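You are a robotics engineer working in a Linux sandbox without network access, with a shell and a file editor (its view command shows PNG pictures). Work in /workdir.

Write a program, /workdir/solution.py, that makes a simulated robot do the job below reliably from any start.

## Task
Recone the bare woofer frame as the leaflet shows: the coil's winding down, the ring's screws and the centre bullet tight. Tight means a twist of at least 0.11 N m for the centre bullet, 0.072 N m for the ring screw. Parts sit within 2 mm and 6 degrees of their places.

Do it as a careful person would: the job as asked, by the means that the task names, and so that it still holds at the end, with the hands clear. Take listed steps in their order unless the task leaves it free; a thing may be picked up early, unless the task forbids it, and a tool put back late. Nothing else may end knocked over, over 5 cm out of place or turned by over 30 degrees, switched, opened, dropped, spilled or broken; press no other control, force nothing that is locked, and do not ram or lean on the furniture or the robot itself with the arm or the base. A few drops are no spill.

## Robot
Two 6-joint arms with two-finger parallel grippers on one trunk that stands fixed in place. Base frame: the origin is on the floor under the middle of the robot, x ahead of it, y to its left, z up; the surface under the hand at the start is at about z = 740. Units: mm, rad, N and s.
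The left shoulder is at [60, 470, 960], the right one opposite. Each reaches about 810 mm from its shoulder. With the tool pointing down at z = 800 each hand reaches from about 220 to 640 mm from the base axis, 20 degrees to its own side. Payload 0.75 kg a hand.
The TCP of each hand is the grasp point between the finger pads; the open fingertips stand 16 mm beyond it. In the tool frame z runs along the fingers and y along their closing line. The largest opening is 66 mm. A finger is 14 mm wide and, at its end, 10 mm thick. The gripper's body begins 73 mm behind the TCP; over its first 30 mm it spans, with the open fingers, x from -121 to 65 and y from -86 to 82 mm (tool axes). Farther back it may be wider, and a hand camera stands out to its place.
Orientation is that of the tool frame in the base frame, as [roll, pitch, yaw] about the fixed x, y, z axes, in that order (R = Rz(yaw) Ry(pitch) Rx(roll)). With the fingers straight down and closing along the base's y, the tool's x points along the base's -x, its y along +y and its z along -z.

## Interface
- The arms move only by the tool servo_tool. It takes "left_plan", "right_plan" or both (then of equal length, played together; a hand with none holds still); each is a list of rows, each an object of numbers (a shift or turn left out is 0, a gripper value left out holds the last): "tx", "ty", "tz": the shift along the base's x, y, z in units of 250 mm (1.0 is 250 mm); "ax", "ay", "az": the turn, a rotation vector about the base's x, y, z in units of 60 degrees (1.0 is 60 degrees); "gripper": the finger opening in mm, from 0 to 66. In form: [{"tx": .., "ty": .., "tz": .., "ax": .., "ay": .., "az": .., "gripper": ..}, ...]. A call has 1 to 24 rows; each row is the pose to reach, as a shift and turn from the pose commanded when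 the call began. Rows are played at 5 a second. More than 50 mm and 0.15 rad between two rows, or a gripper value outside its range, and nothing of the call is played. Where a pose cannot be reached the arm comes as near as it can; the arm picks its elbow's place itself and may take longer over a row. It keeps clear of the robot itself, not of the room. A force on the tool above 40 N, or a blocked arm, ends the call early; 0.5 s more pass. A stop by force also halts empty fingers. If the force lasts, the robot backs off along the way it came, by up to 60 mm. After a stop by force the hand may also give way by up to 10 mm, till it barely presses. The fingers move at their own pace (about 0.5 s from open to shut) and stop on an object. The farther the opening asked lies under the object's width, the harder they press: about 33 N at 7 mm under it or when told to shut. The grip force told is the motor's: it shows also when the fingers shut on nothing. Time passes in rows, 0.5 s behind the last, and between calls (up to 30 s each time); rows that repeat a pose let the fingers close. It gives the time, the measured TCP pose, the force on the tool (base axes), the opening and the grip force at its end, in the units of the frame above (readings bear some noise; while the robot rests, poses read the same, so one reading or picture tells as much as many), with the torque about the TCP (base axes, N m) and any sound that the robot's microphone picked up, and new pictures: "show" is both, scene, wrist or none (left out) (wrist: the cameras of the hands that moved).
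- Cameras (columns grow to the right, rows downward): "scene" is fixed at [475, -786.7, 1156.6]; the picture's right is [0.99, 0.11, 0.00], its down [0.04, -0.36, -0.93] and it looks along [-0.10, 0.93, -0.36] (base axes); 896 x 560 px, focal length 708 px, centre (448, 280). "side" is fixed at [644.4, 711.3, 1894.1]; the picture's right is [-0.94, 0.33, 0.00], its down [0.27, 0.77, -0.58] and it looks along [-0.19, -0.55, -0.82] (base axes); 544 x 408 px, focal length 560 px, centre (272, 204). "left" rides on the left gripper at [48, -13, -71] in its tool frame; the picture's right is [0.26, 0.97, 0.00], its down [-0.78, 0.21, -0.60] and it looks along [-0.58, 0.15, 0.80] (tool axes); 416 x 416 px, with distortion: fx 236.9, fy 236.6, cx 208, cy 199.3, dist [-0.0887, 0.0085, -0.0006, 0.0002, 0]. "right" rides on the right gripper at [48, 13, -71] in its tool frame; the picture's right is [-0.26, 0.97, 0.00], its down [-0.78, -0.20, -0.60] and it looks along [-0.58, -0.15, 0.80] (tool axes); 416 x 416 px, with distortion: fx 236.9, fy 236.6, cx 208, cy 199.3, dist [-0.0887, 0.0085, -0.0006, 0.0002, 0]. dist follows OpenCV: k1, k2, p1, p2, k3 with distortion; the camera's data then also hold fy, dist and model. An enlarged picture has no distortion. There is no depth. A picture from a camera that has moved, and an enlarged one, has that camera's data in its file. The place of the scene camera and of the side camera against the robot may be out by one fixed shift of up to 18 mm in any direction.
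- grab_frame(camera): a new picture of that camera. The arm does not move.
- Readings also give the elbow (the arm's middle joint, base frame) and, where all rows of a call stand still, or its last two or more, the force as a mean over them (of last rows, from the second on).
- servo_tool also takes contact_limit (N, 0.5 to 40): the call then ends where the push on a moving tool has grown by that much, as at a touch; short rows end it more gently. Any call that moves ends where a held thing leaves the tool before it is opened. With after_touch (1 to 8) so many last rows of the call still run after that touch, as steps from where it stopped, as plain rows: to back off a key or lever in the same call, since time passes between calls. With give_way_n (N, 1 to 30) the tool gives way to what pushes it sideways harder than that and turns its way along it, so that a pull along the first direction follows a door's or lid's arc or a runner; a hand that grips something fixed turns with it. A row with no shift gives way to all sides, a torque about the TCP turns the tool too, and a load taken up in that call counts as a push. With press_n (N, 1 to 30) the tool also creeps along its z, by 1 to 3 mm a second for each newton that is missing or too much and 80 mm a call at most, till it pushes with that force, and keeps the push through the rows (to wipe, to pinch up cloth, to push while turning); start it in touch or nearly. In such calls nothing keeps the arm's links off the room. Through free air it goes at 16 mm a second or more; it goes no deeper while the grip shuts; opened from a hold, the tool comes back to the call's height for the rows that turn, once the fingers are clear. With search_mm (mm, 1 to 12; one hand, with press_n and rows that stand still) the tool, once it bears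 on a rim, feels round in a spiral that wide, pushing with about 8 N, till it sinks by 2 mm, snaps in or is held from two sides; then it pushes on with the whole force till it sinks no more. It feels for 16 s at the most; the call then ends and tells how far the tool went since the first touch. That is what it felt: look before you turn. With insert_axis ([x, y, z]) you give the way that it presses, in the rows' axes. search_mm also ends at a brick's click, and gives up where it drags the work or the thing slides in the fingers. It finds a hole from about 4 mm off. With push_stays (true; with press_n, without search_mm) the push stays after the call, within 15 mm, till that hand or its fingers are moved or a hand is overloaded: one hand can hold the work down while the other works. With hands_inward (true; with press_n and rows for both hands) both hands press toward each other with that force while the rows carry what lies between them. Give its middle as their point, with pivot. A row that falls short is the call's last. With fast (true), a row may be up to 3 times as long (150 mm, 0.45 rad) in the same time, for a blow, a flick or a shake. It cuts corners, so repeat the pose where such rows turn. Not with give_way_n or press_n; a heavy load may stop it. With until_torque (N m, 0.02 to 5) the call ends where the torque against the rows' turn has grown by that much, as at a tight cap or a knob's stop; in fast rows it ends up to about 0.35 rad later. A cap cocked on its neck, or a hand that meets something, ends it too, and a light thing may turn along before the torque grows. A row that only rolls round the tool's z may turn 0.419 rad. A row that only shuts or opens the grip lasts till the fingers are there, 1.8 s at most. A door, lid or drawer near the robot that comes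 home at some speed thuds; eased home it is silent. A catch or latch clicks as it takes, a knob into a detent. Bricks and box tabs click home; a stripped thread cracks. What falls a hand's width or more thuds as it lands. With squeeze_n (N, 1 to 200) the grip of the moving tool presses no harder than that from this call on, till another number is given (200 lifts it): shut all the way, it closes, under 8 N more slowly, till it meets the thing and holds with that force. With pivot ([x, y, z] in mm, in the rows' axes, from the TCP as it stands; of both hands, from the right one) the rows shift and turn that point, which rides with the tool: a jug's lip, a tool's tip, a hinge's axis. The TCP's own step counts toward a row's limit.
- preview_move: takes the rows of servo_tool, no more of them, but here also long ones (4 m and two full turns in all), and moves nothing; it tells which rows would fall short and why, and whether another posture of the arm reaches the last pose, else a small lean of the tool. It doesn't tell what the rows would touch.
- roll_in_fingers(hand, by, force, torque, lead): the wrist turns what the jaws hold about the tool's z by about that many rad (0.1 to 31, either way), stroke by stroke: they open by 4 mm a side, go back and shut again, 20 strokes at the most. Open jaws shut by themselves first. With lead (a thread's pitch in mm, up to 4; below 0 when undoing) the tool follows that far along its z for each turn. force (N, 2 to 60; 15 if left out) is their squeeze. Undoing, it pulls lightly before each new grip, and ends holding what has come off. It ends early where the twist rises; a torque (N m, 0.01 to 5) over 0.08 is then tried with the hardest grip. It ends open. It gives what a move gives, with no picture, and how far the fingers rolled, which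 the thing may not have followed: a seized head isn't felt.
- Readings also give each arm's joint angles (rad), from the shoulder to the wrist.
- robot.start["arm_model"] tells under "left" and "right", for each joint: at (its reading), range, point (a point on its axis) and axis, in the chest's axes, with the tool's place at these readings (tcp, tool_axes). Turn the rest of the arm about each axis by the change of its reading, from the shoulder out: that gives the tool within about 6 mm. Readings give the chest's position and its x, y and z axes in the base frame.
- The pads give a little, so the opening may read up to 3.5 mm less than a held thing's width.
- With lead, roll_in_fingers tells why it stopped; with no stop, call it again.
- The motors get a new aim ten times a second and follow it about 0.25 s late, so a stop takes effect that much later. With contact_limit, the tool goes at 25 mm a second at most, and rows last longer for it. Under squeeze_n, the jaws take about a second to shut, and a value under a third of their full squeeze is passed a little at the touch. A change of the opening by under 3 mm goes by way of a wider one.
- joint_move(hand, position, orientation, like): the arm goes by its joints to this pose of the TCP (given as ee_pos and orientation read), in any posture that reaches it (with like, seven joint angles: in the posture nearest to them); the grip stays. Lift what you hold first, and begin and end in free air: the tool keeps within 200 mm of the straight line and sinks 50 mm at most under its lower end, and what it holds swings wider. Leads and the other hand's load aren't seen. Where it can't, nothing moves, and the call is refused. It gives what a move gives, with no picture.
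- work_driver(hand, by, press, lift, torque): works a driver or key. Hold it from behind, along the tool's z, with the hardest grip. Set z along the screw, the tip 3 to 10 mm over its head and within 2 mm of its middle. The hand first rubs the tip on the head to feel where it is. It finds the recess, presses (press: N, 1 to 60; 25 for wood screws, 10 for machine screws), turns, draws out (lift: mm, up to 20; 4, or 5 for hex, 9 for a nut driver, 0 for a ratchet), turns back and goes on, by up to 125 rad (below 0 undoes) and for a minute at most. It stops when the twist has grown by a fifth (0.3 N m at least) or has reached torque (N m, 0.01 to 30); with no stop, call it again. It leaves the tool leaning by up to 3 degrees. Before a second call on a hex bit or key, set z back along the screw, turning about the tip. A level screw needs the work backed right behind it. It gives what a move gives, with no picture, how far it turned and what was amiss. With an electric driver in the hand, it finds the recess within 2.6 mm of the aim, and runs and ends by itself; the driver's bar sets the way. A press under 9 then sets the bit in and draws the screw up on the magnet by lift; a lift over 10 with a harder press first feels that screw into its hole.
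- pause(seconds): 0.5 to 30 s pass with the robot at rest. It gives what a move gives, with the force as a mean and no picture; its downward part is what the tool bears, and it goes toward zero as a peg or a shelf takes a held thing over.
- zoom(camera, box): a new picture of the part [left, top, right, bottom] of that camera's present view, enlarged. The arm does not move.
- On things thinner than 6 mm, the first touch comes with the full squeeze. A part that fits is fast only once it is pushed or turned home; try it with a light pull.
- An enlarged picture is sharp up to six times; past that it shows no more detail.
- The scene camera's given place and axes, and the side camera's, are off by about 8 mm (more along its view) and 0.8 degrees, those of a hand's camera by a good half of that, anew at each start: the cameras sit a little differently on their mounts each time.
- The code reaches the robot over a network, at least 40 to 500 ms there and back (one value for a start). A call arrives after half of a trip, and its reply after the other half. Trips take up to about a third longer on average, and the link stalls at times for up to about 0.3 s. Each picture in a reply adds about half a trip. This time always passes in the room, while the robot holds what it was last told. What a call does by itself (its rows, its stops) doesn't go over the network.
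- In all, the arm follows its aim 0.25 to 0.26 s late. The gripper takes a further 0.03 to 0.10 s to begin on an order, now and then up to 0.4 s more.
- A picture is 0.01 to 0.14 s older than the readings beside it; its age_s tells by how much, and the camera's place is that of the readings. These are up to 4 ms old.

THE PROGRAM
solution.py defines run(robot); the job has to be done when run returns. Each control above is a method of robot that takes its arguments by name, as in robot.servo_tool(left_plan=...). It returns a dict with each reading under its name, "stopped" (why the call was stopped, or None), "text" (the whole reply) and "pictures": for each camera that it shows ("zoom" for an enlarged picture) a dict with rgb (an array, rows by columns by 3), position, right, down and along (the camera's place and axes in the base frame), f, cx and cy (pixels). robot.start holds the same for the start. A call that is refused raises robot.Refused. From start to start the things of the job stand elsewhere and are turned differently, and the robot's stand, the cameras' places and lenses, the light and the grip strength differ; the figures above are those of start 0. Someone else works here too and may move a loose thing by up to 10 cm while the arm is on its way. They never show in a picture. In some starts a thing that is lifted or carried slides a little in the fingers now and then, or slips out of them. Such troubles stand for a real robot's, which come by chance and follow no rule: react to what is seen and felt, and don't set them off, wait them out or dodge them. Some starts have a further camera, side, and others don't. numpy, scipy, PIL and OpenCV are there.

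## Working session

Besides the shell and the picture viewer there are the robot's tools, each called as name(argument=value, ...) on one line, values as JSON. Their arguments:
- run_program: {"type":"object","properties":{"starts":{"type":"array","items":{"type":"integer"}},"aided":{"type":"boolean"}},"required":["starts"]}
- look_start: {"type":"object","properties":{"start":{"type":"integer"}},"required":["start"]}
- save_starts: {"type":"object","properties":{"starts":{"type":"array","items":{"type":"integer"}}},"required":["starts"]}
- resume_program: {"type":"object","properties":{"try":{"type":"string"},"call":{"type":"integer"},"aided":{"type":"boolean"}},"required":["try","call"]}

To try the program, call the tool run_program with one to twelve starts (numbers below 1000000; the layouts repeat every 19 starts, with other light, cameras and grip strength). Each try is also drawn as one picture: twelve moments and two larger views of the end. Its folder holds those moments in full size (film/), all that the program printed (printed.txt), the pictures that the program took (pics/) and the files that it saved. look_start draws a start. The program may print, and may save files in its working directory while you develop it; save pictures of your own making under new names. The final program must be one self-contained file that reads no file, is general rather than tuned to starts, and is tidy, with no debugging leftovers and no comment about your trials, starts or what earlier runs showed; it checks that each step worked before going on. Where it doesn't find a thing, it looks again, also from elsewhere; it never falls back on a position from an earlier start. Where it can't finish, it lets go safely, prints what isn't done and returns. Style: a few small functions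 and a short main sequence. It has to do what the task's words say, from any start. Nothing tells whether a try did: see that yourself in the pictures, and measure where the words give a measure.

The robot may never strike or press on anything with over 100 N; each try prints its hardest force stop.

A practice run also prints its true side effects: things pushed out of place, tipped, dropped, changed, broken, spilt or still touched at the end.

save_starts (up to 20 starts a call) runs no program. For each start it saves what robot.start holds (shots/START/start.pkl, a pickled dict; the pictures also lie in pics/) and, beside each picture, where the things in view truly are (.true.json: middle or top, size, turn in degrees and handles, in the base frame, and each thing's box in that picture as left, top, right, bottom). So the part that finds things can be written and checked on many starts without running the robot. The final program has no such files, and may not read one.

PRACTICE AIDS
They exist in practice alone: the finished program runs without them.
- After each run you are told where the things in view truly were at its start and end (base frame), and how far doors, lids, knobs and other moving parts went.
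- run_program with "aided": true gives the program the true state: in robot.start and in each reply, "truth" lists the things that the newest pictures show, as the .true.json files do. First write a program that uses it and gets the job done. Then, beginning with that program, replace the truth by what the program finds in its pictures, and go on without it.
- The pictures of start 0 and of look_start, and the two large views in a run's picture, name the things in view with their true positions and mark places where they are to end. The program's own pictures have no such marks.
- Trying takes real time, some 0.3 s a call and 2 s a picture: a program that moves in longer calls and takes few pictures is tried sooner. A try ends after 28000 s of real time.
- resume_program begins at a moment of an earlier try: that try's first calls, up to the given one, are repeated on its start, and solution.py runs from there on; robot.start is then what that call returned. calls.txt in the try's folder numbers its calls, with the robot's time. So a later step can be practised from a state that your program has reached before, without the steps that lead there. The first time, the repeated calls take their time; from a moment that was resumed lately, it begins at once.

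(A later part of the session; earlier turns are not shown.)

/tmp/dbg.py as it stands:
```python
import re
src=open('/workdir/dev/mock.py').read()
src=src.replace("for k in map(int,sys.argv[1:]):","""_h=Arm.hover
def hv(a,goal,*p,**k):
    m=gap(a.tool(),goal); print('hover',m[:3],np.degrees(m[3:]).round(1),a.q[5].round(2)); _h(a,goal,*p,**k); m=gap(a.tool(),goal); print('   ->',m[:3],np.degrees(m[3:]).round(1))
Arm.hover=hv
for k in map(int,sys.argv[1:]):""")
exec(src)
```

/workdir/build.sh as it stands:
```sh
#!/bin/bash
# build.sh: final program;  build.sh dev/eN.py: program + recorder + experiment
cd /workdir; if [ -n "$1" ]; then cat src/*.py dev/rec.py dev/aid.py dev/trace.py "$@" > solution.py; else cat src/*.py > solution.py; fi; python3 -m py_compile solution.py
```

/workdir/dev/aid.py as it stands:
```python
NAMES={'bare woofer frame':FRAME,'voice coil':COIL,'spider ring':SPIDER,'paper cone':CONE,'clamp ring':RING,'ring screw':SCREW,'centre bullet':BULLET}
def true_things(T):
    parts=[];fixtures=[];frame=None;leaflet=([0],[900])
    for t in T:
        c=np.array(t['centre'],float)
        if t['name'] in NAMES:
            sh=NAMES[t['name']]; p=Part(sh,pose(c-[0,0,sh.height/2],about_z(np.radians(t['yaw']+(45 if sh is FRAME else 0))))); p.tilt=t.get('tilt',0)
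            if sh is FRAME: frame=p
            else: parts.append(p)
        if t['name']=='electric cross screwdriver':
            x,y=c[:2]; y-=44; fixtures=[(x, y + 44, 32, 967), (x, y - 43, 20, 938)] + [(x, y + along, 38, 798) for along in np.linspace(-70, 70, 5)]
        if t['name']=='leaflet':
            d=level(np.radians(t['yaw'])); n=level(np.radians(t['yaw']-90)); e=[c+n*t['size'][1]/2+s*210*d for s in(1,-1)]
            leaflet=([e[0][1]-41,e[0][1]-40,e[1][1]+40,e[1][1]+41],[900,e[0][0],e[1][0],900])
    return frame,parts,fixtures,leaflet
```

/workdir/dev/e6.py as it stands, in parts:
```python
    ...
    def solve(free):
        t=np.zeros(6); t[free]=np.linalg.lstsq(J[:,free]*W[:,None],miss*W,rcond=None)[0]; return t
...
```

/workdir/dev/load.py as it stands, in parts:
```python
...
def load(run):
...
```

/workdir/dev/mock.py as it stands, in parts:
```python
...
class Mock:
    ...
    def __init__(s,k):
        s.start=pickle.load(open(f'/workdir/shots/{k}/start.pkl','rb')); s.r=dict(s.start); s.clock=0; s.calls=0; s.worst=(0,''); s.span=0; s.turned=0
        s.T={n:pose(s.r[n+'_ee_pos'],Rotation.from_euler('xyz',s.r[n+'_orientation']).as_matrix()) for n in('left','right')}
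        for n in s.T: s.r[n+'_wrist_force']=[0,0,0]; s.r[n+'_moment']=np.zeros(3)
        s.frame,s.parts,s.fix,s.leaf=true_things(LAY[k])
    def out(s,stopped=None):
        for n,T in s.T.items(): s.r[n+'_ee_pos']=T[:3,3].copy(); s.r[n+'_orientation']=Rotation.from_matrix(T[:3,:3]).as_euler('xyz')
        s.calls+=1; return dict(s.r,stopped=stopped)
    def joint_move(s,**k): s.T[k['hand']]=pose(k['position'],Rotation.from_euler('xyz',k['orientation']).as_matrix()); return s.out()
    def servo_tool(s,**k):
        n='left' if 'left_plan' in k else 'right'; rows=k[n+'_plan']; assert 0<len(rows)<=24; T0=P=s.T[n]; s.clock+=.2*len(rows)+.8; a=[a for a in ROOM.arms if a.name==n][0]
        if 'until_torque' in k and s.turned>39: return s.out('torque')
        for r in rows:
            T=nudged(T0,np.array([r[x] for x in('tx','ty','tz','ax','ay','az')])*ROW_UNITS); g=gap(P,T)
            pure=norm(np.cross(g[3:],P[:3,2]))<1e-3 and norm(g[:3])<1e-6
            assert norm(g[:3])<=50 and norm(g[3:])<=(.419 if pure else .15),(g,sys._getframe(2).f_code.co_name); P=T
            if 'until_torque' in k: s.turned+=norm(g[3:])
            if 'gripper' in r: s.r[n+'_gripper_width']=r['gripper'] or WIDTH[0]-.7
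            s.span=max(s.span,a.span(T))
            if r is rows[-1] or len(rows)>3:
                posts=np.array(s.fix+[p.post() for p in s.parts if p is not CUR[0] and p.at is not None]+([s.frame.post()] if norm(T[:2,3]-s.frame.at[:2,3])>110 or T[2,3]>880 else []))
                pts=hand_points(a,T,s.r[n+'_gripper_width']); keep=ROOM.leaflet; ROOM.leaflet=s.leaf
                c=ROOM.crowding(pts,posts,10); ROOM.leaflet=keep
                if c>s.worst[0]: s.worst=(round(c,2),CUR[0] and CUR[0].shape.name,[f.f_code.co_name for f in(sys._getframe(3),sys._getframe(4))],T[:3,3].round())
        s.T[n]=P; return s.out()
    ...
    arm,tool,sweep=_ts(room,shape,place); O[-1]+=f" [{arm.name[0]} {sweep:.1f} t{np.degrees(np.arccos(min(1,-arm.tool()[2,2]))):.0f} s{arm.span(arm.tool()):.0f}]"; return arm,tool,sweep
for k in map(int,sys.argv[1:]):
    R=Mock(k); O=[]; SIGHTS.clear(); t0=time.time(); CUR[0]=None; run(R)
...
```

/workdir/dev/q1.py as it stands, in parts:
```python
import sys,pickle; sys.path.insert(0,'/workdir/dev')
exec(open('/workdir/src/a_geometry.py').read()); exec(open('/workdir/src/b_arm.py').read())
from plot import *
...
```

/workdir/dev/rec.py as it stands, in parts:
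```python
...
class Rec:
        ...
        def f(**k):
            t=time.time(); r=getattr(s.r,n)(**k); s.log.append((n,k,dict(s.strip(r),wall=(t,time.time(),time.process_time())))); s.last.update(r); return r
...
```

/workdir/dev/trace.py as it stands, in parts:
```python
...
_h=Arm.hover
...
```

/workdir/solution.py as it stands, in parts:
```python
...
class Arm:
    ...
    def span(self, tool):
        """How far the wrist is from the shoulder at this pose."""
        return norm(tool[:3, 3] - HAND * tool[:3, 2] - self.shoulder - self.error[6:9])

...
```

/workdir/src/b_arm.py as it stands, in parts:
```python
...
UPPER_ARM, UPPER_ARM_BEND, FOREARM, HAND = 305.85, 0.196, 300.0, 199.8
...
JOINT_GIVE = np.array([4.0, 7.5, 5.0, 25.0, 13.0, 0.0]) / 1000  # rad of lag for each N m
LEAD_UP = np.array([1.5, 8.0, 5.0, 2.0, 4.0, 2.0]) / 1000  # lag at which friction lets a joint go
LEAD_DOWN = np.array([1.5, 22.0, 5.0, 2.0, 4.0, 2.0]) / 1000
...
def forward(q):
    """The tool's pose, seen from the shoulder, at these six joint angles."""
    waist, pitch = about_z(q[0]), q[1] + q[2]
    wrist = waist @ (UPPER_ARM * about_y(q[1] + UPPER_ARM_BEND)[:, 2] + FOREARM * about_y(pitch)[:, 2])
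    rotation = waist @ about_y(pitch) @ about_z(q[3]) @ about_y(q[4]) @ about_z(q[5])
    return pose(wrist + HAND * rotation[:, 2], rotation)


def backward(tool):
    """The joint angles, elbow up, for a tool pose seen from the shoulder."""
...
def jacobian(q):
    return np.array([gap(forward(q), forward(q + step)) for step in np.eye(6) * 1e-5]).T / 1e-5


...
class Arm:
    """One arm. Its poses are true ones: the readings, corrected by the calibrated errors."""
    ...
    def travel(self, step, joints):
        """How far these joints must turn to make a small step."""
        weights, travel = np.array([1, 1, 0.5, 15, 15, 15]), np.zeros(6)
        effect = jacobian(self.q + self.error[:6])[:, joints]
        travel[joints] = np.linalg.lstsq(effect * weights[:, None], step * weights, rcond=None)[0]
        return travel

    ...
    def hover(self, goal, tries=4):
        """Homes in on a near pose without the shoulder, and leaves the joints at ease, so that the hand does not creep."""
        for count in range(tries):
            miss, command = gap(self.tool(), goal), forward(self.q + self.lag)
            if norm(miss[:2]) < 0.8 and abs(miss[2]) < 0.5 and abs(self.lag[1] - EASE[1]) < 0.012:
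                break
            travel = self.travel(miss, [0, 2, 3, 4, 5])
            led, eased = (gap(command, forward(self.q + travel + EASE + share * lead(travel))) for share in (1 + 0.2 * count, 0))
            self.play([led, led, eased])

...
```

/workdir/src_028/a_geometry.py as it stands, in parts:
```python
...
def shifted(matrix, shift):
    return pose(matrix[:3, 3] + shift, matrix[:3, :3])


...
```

```bash
cd /workdir && python3 - <<'E'
import re
p='src/b_arm.py'; s=open(p).read()
s=s.replace("            travel = self.travel(miss, [0, 2, 3, 4, 5])\n            led,","            travel = np.clip(self.travel(miss, [0, 2, 3, 4, 5]), -0.03, 0.03)\n            led,")
open(p,'w').write(s)
p='dev/mock.py'; s=open(p).read()
s=s.replace("""        for n,T in s.T.items(): s.r[n+'_ee_pos']=T[:3,3].copy(); s.r[n+'_orientation']=Rotation.from_matrix(T[:3,:3]).as_euler('xyz')
""","""        for a in ROOM.arms:
            n=a.name; qc=backward(shifted(s.T[n],-a.shoulder)); q=s.q[n]=np.clip(s.q.get(n,qc),qc-LEAD_UP,qc+LEAD_DOWN); T=shifted(forward(q),a.shoulder)
            w=np.linalg.solve(jacobian(q).T,np.r_[-(qc-q)[:5]/JOINT_GIVE[:5],0]); s.r[n+'_wrist_force']=w[:3]*1000; s.r[n+'_moment']=w[3:]+np.cross(HAND*T[:3,2],w[:3])
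            s.r[n+'_ee_pos']=T[:3,3].copy(); s.r[n+'_orientation']=Rotation.from_matrix(T[:3,:3]).as_euler('xyz')
""").replace("s.turned=0\n","s.turned=0; s.q={}\n",1)
open(p,'w').write(s)
E
python3 /tmp/dbg.py 4 2>&1 | head -30;  python3 dev/mock.py 4 12
```

```text
hover [-0.25 -0.19 -2.  ] [ 0. -0. -0.] -1.8
   -> [-0.97  0.75 -1.63] [ 0.3  0.2 -0. ]
hover [-0.97  0.75 -5.23] [ 0.3  0.2 -0. ] -1.8
   -> [-0.97  0.76 -1.64] [ 0.7  0.5 -0. ]
hover [-0.97  0.76  1.4 ] [ 0.7  0.5 -0. ] -1.8
   -> [ 0.08 -0.63  1.05] [ 0.3  0.2 -0. ]
hover [ 0.07 -0.24  1.05] [0.3 0.2 0.2] -1.8
   -> [ 0.25 -0.48  1.05] [ 0.2  0.2 -0. ]
hover [ 0.11 -0.19  1.05] [0.2 0.2 0.2] -1.8
   -> [ 0.3  -0.44  1.05] [ 0.1  0.1 -0. ]
hover [ 0.11 -0.16  1.05] [0.1 0.1 0.2] -1.8
   -> [ 0.31 -0.42  1.05] [ 0.1  0.1 -0. ]
hover [ 0.1  -0.14  1.05] [0.1 0.1 0.2] -1.8
   -> [ 0.31 -0.41  1.05] [-0. -0. -0.]
hover [ 0.09 -0.12  1.05] [-0.  -0.   0.2] -1.8
   -> [ 0.31 -0.4   1.05] [-0.1 -0.1 -0. ]
hover [ 0.08 -0.1   1.05] [-0.1 -0.1  0.2] -1.8
   -> [ 0.3  -0.4   1.05] [-0.2 -0.1 -0. ]
hover [ 0.06 -0.08  1.05] [-0.2 -0.1  0.2] -1.8
   -> [ 0.29 -0.39  1.05] [-0.3 -0.2 -0. ]
hover [ 0.05 -0.07  1.05] [-0.3 -0.2  0.2] -1.8
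   -> [ 0.29 -0.38  1.05] [-0.4 -0.3 -0. ]
hover [ 0.03 -0.05  1.05] [-0.4 -0.3  0.2] -1.8
   -> [ 0.28 -0.37  1.04] [-0.4 -0.3  0. ]
hover [ 0.02 -0.02  1.04] [-0.4 -0.3  0.2] -1.8
   -> [ 0.27 -0.36  1.04] [-0.5 -0.4  0. ]
hover [ 0.   -0.    1.04] [-0.5 -0.4  0.2] -1.8
   -> [ 0.26 -0.35  1.03] [-0.6 -0.5  0. ]
hover [-0.02  0.02  1.03] [-0.6 -0.5  0.2] -1.8
   -> [ 0.25 -0.33  1.02] [-0.7 -0.6  0. ]
4 coi l t0 0.0+0.1 | spi l t0 0.0+0.1 | con l t8 0.0+0.0 | rin r t0 0.0+0.0 | scr l t0 0.0+0.0 [l 3.6 t1 s500] | scr r t8 0.0+0.0 [r 3.6 t1 s546] | scr r t16 0.0+0.0 [r 3.6 t9 s577] | scr r t50 0.5+0.0 [l 3.6 t1 s559] | bul l t32 0.0+0.0 [l 3.6 t0 s569] 
    sim 1694 calls 899 sights 26 span 583 worst (np.float64(0.06), 'screw', ['<genexpr>', 'go'], array([521., -40., 811.])) cpu 75
12 coi r t32 0.0+0.0 | spi l t8 0.0+0.0 | con l t8 0.0+0.0 | rin r t0 0.0+0.0 | scr r t0 0.0+0.0 [l 3.6 t1 s521] | scr r t16 0.1+0.0 [r 3.6 t1 s505] | scr r t32 0.0+0.0 [l 3.6 t1 s560] | scr r t30 0.2+0.0 [r 3.6 t1 s441] | bul l t16 0.0+0.0 [r 3.6 t0 s511] 
    sim 1722 calls 906 sights 26 span 586 worst (0, '') cpu 72
```

```bash
cd /workdir && cat > /tmp/dbg2.py <<'E'
import re
src=open('/workdir/dev/mock.py').read()
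src=src.replace("for k in map(int,sys.argv[1:]):","""_h=Arm.hover; N=[0]
_p=Arm.play
def pl(a,steps,*p,**k):
    q=a.q.copy(); lag=a.lag.copy(); r=_p(a,steps,*p,**k)
    if sys._getframe(1).f_code.co_name=='hover': f=sys._getframe(1).f_locals; print('   miss',f['miss'][:3],'travel',f['travel']*1000,'got',(a.q-q)*1000,'lag',lag*1000,a.lag*1000)
    return r
Arm.play=pl
def hv(a,goal,*p,**k):
    N[0]+=1
    if N[0]>5: sys.exit()
    print('hover'); _h(a,goal,*p,**k)
Arm.hover=hv
for k in map(int,sys.argv[1:]):""")
exec(src)
E
python3 /tmp/dbg2.py 4 2>&1 | head -60
```

```text
hover
   miss [-0.25 -0.19 -2.  ] travel [ -0.63   0.     7.38   0.   -12.2   -0.22] got [ 0.   -0.    1.38 -0.   -8.2  -0.  ] lag [-0.86  8.    5.    0.   -4.   -0.  ] [-0.63 -7.    5.    0.   -4.   -0.  ]
   miss [-0.96  0.75 -1.63] travel [-0.63  0.    6.01  0.   -4.03 -0.23] got [ 0.   -0.    0.01  0.   -0.03  0.  ] lag [-0.63 -7.    5.    0.   -4.   -0.  ] [-0.63 -7.    5.    0.   -4.   -0.  ]
   miss [-0.97  0.75 -1.63] travel [-0.63  0.    6.    0.   -4.   -0.23] got [ 0.  0.  0. -0. -0. -0.] lag [-0.63 -7.    5.    0.   -4.   -0.  ] [-0.63 -7.    5.    0.   -4.   -0.  ]
   miss [-0.97  0.75 -1.63] travel [-0.63  0.    6.    0.   -4.   -0.23] got [0. 0. 0. 0. 0. 0.] lag [-0.63 -7.    5.    0.   -4.   -0.  ] [-0.63 -7.    5.    0.   -4.   -0.  ]
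hover
   miss [-0.97  0.75 -5.23] travel [ -0.63   0.    19.33   0.   -26.06  -0.23] got [  0.     0.    13.33   0.   -22.06  -0.  ] lag [-0.63 -7.    5.    0.   -4.   -0.  ] [-0.63 -7.    5.    0.   -4.   -0.  ]
   miss [-0.94  0.73 -1.67] travel [-0.63  0.    6.1   0.01 -4.39 -0.23] got [ 0.   -0.    0.1  -0.   -0.39  0.  ] lag [-0.63 -7.    5.    0.   -4.   -0.  ] [-0.63 -7.    5.    0.01 -4.   -0.  ]
   miss [-0.97  0.76 -1.64] travel [-0.63  0.    6.    0.01 -4.   -0.23] got [ 0.  0.  0.  0. -0.  0.] lag [-0.63 -7.    5.    0.01 -4.   -0.  ] [-0.63 -7.    5.    0.01 -4.   -0.  ]
   miss [-0.97  0.76 -1.64] travel [-0.63  0.    6.    0.01 -4.   -0.23] got [ 0.    0.    0.   -0.   -0.   -0.15] lag [-0.63 -7.    5.    0.01 -4.   -0.  ] [-0.63 -7.    5.    0.01 -4.    0.  ]
hover
   miss [-0.97  0.76  1.4 ] travel [-0.63  0.   -5.4   0.01 15.07 -0.08] got [ 0.    0.   -1.4  -0.   11.07 -0.08] lag [-0.63 -7.    5.    0.01 -4.    0.  ] [-0.63 -7.   -5.    0.01  4.   -0.  ]
   miss [ 0.08 -0.63  1.05] travel [-0.63  0.   -3.96  0.    3.93  0.  ] got [0. 0. 0. 0. 0. 0.] lag [-0.63 -7.   -5.    0.01  4.   -0.  ] [-0.63 -7.   -4.96  0.    3.93 -0.  ]
   miss [ 0.08 -0.63  1.05] travel [-0.63  0.   -3.96  0.    3.93  0.  ] got [0. 0. 0. 0. 0. 0.] lag [-0.63 -7.   -4.96  0.    3.93 -0.  ] [-0.63 -7.   -4.96  0.    3.93 -0.  ]
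   miss [ 0.08 -0.63  1.05] travel [-0.63  0.   -3.96  0.    3.93  0.  ] got [0. 0. 0. 0. 0. 0.] lag [-0.63 -7.   -4.96  0.    3.93 -0.  ] [-0.63 -7.   -4.96  0.    3.93 -0.  ]
hover
   miss [ 0.07 -0.24  1.05] travel [-0.19  0.   -3.96  0.01  5.48 -3.65] got [ 0.   -0.    0.   -0.    1.48 -3.65] lag [-0.63 -7.   -4.96  0.    3.93  0.  ] [-0.19 -7.   -4.96  0.01  4.    0.  ]
   miss [ 0.25 -0.48  1.05] travel [-0.19  0.   -3.95  0.    4.    0.01] got [0. 0. 0. 0. 0. 0.] lag [-0.19 -7.   -4.96  0.01  4.    0.  ] [-0.19 -7.   -4.95  0.    4.    0.  ]
   miss [ 0.25 -0.48  1.05] travel [-0.19  0.   -3.95  0.    4.    0.01] got [0. 0. 0. 0. 0. 0.] lag [-0.19 -7.   -4.95  0.    4.    0.  ] [-0.19 -7.   -4.95  0.    4.    0.  ]
   miss [ 0.25 -0.48  1.05] travel [-0.19  0.   -3.95  0.    4.    0.01] got [0. 0. 0. 0. 0. 0.] lag [-0.19 -7.   -4.95  0.    4.    0.  ] [-0.19 -7.   -4.95  0.    4.    0.  ]
hover
   miss [ 0.11 -0.19  1.05] travel [-0.06  0.   -3.95  0.01  5.57 -3.51] got [ 0.    0.   -0.   -0.    1.57 -3.51] lag [-0.19 -7.   -4.95  0.    4.   -0.  ] [-0.06 -7.   -4.95  0.01  4.    0.  ]
   miss [ 0.3  -0.44  1.05] travel [-0.06  0.   -3.95  0.    4.    0.01] got [0. 0. 0. 0. 0. 0.] lag [-0.06 -7.   -4.95  0.01  4.    0.  ] [-0.06 -7.   -4.95  0.    4.    0.  ]
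   miss [ 0.3  -0.44  1.05] travel [-0.06  0.   -3.95  0.    4.    0.01] got [0. 0. 0. 0. 0. 0.] lag [-0.06 -7.   -4.95  0.    4.    0.  ] [-0.06 -7.   -4.95  0.    4.    0.  ]
   miss [ 0.3  -0.44  1.05] travel [-0.06  0.   -3.95  0.    4.    0.01] got [0. 0. 0. 0. 0. 0.] lag [-0.06 -7.   -4.95  0.    4.    0.  ] [-0.06 -7.   -4.95  0.    4.    0.  ]
```

```bash
cd /workdir && python3 - <<'E'
p='dev/mock.py'; s=open(p).read()
s=s.replace("            s.span=max(s.span,a.span(T))\n","            s.span=max(s.span,a.span(T)); qc=backward(shifted(T,-a.shoulder)); s.q[n]=np.clip(s.q.get(n,qc),qc-LEAD_UP,qc+LEAD_DOWN)\n")
open(p,'w').write(s)
E
python3 /tmp/dbg.py 4 2>&1 | head -24; ./build.sh dev/common.py dev/e19.py; python3 -m pyflakes solution.py 2>/dev/null | head
```

```text
hover [-0.25 -0.19 -2.  ] [ 0. -0. -0.] -1.8
   -> [-0.44  0.07 -0.29] [ 0.3  0.2 -0. ]
hover [-0.44  0.07 -3.89] [ 0.3  0.2 -0. ] -1.8
   -> [-0.43  0.04 -0.32] [ 0.7  0.5 -0. ]
hover [-0.43  0.04  1.4 ] [ 0.7  0.5 -0. ] -1.8
   -> [-0.44  0.07 -0.3 ] [ 0.5  0.4 -0. ]
hover [-0.06 -0.07 -0.3 ] [0.5 0.4 0.2] -1.8
   -> [-0.06 -0.07 -0.3 ] [0.5 0.4 0.2]
hover [ 0.05 -0.12 -0.3 ] [0.5 0.4 0.2] -1.8
   -> [ 0.05 -0.12 -0.3 ] [0.5 0.4 0.2]
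hover [ 0.09 -0.13 -0.3 ] [0.5 0.4 0.2] -1.8
   -> [ 0.09 -0.13 -0.3 ] [0.5 0.4 0.2]
hover [ 0.1  -0.13 -0.3 ] [0.5 0.4 0.2] -1.8
   -> [ 0.1  -0.13 -0.3 ] [0.5 0.4 0.2]
hover [ 0.1  -0.13 -0.3 ] [0.5 0.4 0.2] -1.8
   -> [ 0.1  -0.13 -0.3 ] [0.5 0.4 0.2]
hover [ 0.1  -0.13 -0.3 ] [0.5 0.4 0.2] -1.8
   -> [ 0.1  -0.13 -0.3 ] [0.5 0.4 0.2]
hover [ 0.1  -0.13 -0.3 ] [0.5 0.4 0.2] -1.8
   -> [ 0.1  -0.13 -0.3 ] [0.5 0.4 0.2]
hover [ 0.1  -0.13 -0.3 ] [0.5 0.4 0.2] -1.8
   -> [ 0.1  -0.13 -0.3 ] [0.5 0.4 0.2]
hover [ 0.1  -0.13 -0.3 ] [0.5 0.4 0.2] -1.8
   -> [ 0.1  -0.13 -0.3 ] [0.5 0.4 0.2]
```

```bash
cd /workdir && python3 -c "
import pickle
L=pickle.load(open('dev/layouts.pkl','rb'))
for t in L[12]: print(t)
"
```

```text
{'name': 'bare woofer frame', 'centre': [331.0, -43.0, 776.0], 'size': [149.0, 149.0, 72.0], 'yaw': -84.0, 'tilt': 0, 'foot_top_z': [740.0, 812.0], 'box': [251, 163, 327, 231]}
{'name': 'voice coil', 'centre': [515.0, 28.0, 760.0], 'size': [29.0, 29.0, 40.0], 'yaw': 142.0, 'tilt': 0, 'foot_top_z': [740.0, 780.0], 'box': [336, 136, 351, 157]}
{'name': 'spider ring', 'centre': [289.0, 179.0, 754.0], 'size': [58.0, 58.0, 8.0], 'yaw': -83.0, 'tilt': 0, 'foot_top_z': [750.0, 758.0], 'box': [209, 131, 235, 152]}
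{'name': 'paper cone', 'centre': [449.0, 235.0, 754.0], 'size': [123.0, 123.0, 28.0], 'yaw': 170.0, 'tilt': 0, 'foot_top_z': [740.0, 768.0], 'box': [246, 77, 298, 116]}
{'name': 'clamp ring', 'centre': [316.0, -282.0, 744.0], 'size': [150.0, 150.0, 8.0], 'yaw': -72.0, 'tilt': 0, 'foot_top_z': [740.0, 748.0], 'box': [305, 273, 387, 353]}
{'name': 'centre bullet', 'centre': [518.0, 81.0, 777.0], 'size': [23.0, 23.0, 74.0], 'yaw': 123.0, 'tilt': 0, 'foot_top_z': [740.0, 814.0], 'box': [326, 112, 339, 139]}
{'name': 'ring screw', 'centre': [436.0, -61.0, 749.0], 'size': [9.0, 9.0, 18.0], 'yaw': -100.0, 'tilt': 0, 'foot_top_z': [740.0, 758.0]}
{'name': 'ring screw', 'centre': [333.0, -282.0, 749.0], 'size': [9.0, 9.0, 18.0], 'yaw': -59.0, 'tilt': 0, 'foot_top_z': [740.0, 758.0]}
{'name': 'ring screw', 'centre': [432.0, -295.0, 749.0], 'size': [9.0, 9.0, 18.0], 'yaw': -141.0, 'tilt': 0, 'foot_top_z': [740.0, 758.0]}
{'name': 'ring screw', 'centre': [495.0, -33.0, 749.0], 'size': [9.0, 9.0, 18.0], 'yaw': 142.0, 'tilt': 0, 'foot_top_z': [740.0, 758.0]}
{'name': 'electric cross screwdriver', 'centre': [499.0, -298.0, 899.0], 'size': [42.0, 42.0, 134.0], 'yaw': -90.0, 'tilt': 0, 'foot_top_z': [832.0, 966.0], 'box': [434, 215, 475, 262]}
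{'name': 'cross screwdriver', 'centre': [500.0, -384.0, 841.0], 'size': [32.0, 28.0, 190.0], 'yaw': -90.0, 'tilt': 1, 'foot_top_z': [746.0, 936.0]}
{'name': 'way bar (green end pushed in: it drives in; red: o', 'centre': [494.0, -298.0, 848.0], 'moves': 'slides', 'axis': [-1.0, 0.0, -0.01], 'now': 5.0, 'shut_open': [-5.0, 5.0], 'box': [431, 252, 442, 261]}
{'name': 'electric cross screwdriver shaft', 'centre': [500.0, -298.0, 795.0], 'moves': 'turns', 'axis': [-0.01, 0.0, 1.0], 'pivot': [500.0, -298.0, 746.0], 'now': -0.0, 'shut_open': [0.0, 360.0]}
{'name': 'scrap tray', 'centre': [370.0, -640.0, 754.0], 'size': [130.0, 100.0, 28.0], 'yaw': -90.0, 'tilt': 0, 'foot_top_z': [740.0, 768.0]}
{'name': 'glue bottle', 'centre': [800.0, -430.0, 827.0], 'size': [66.0, 42.0, 175.0], 'yaw': -90.0, 'tilt': 0, 'foot_top_z': [740.0, 915.0]}
```

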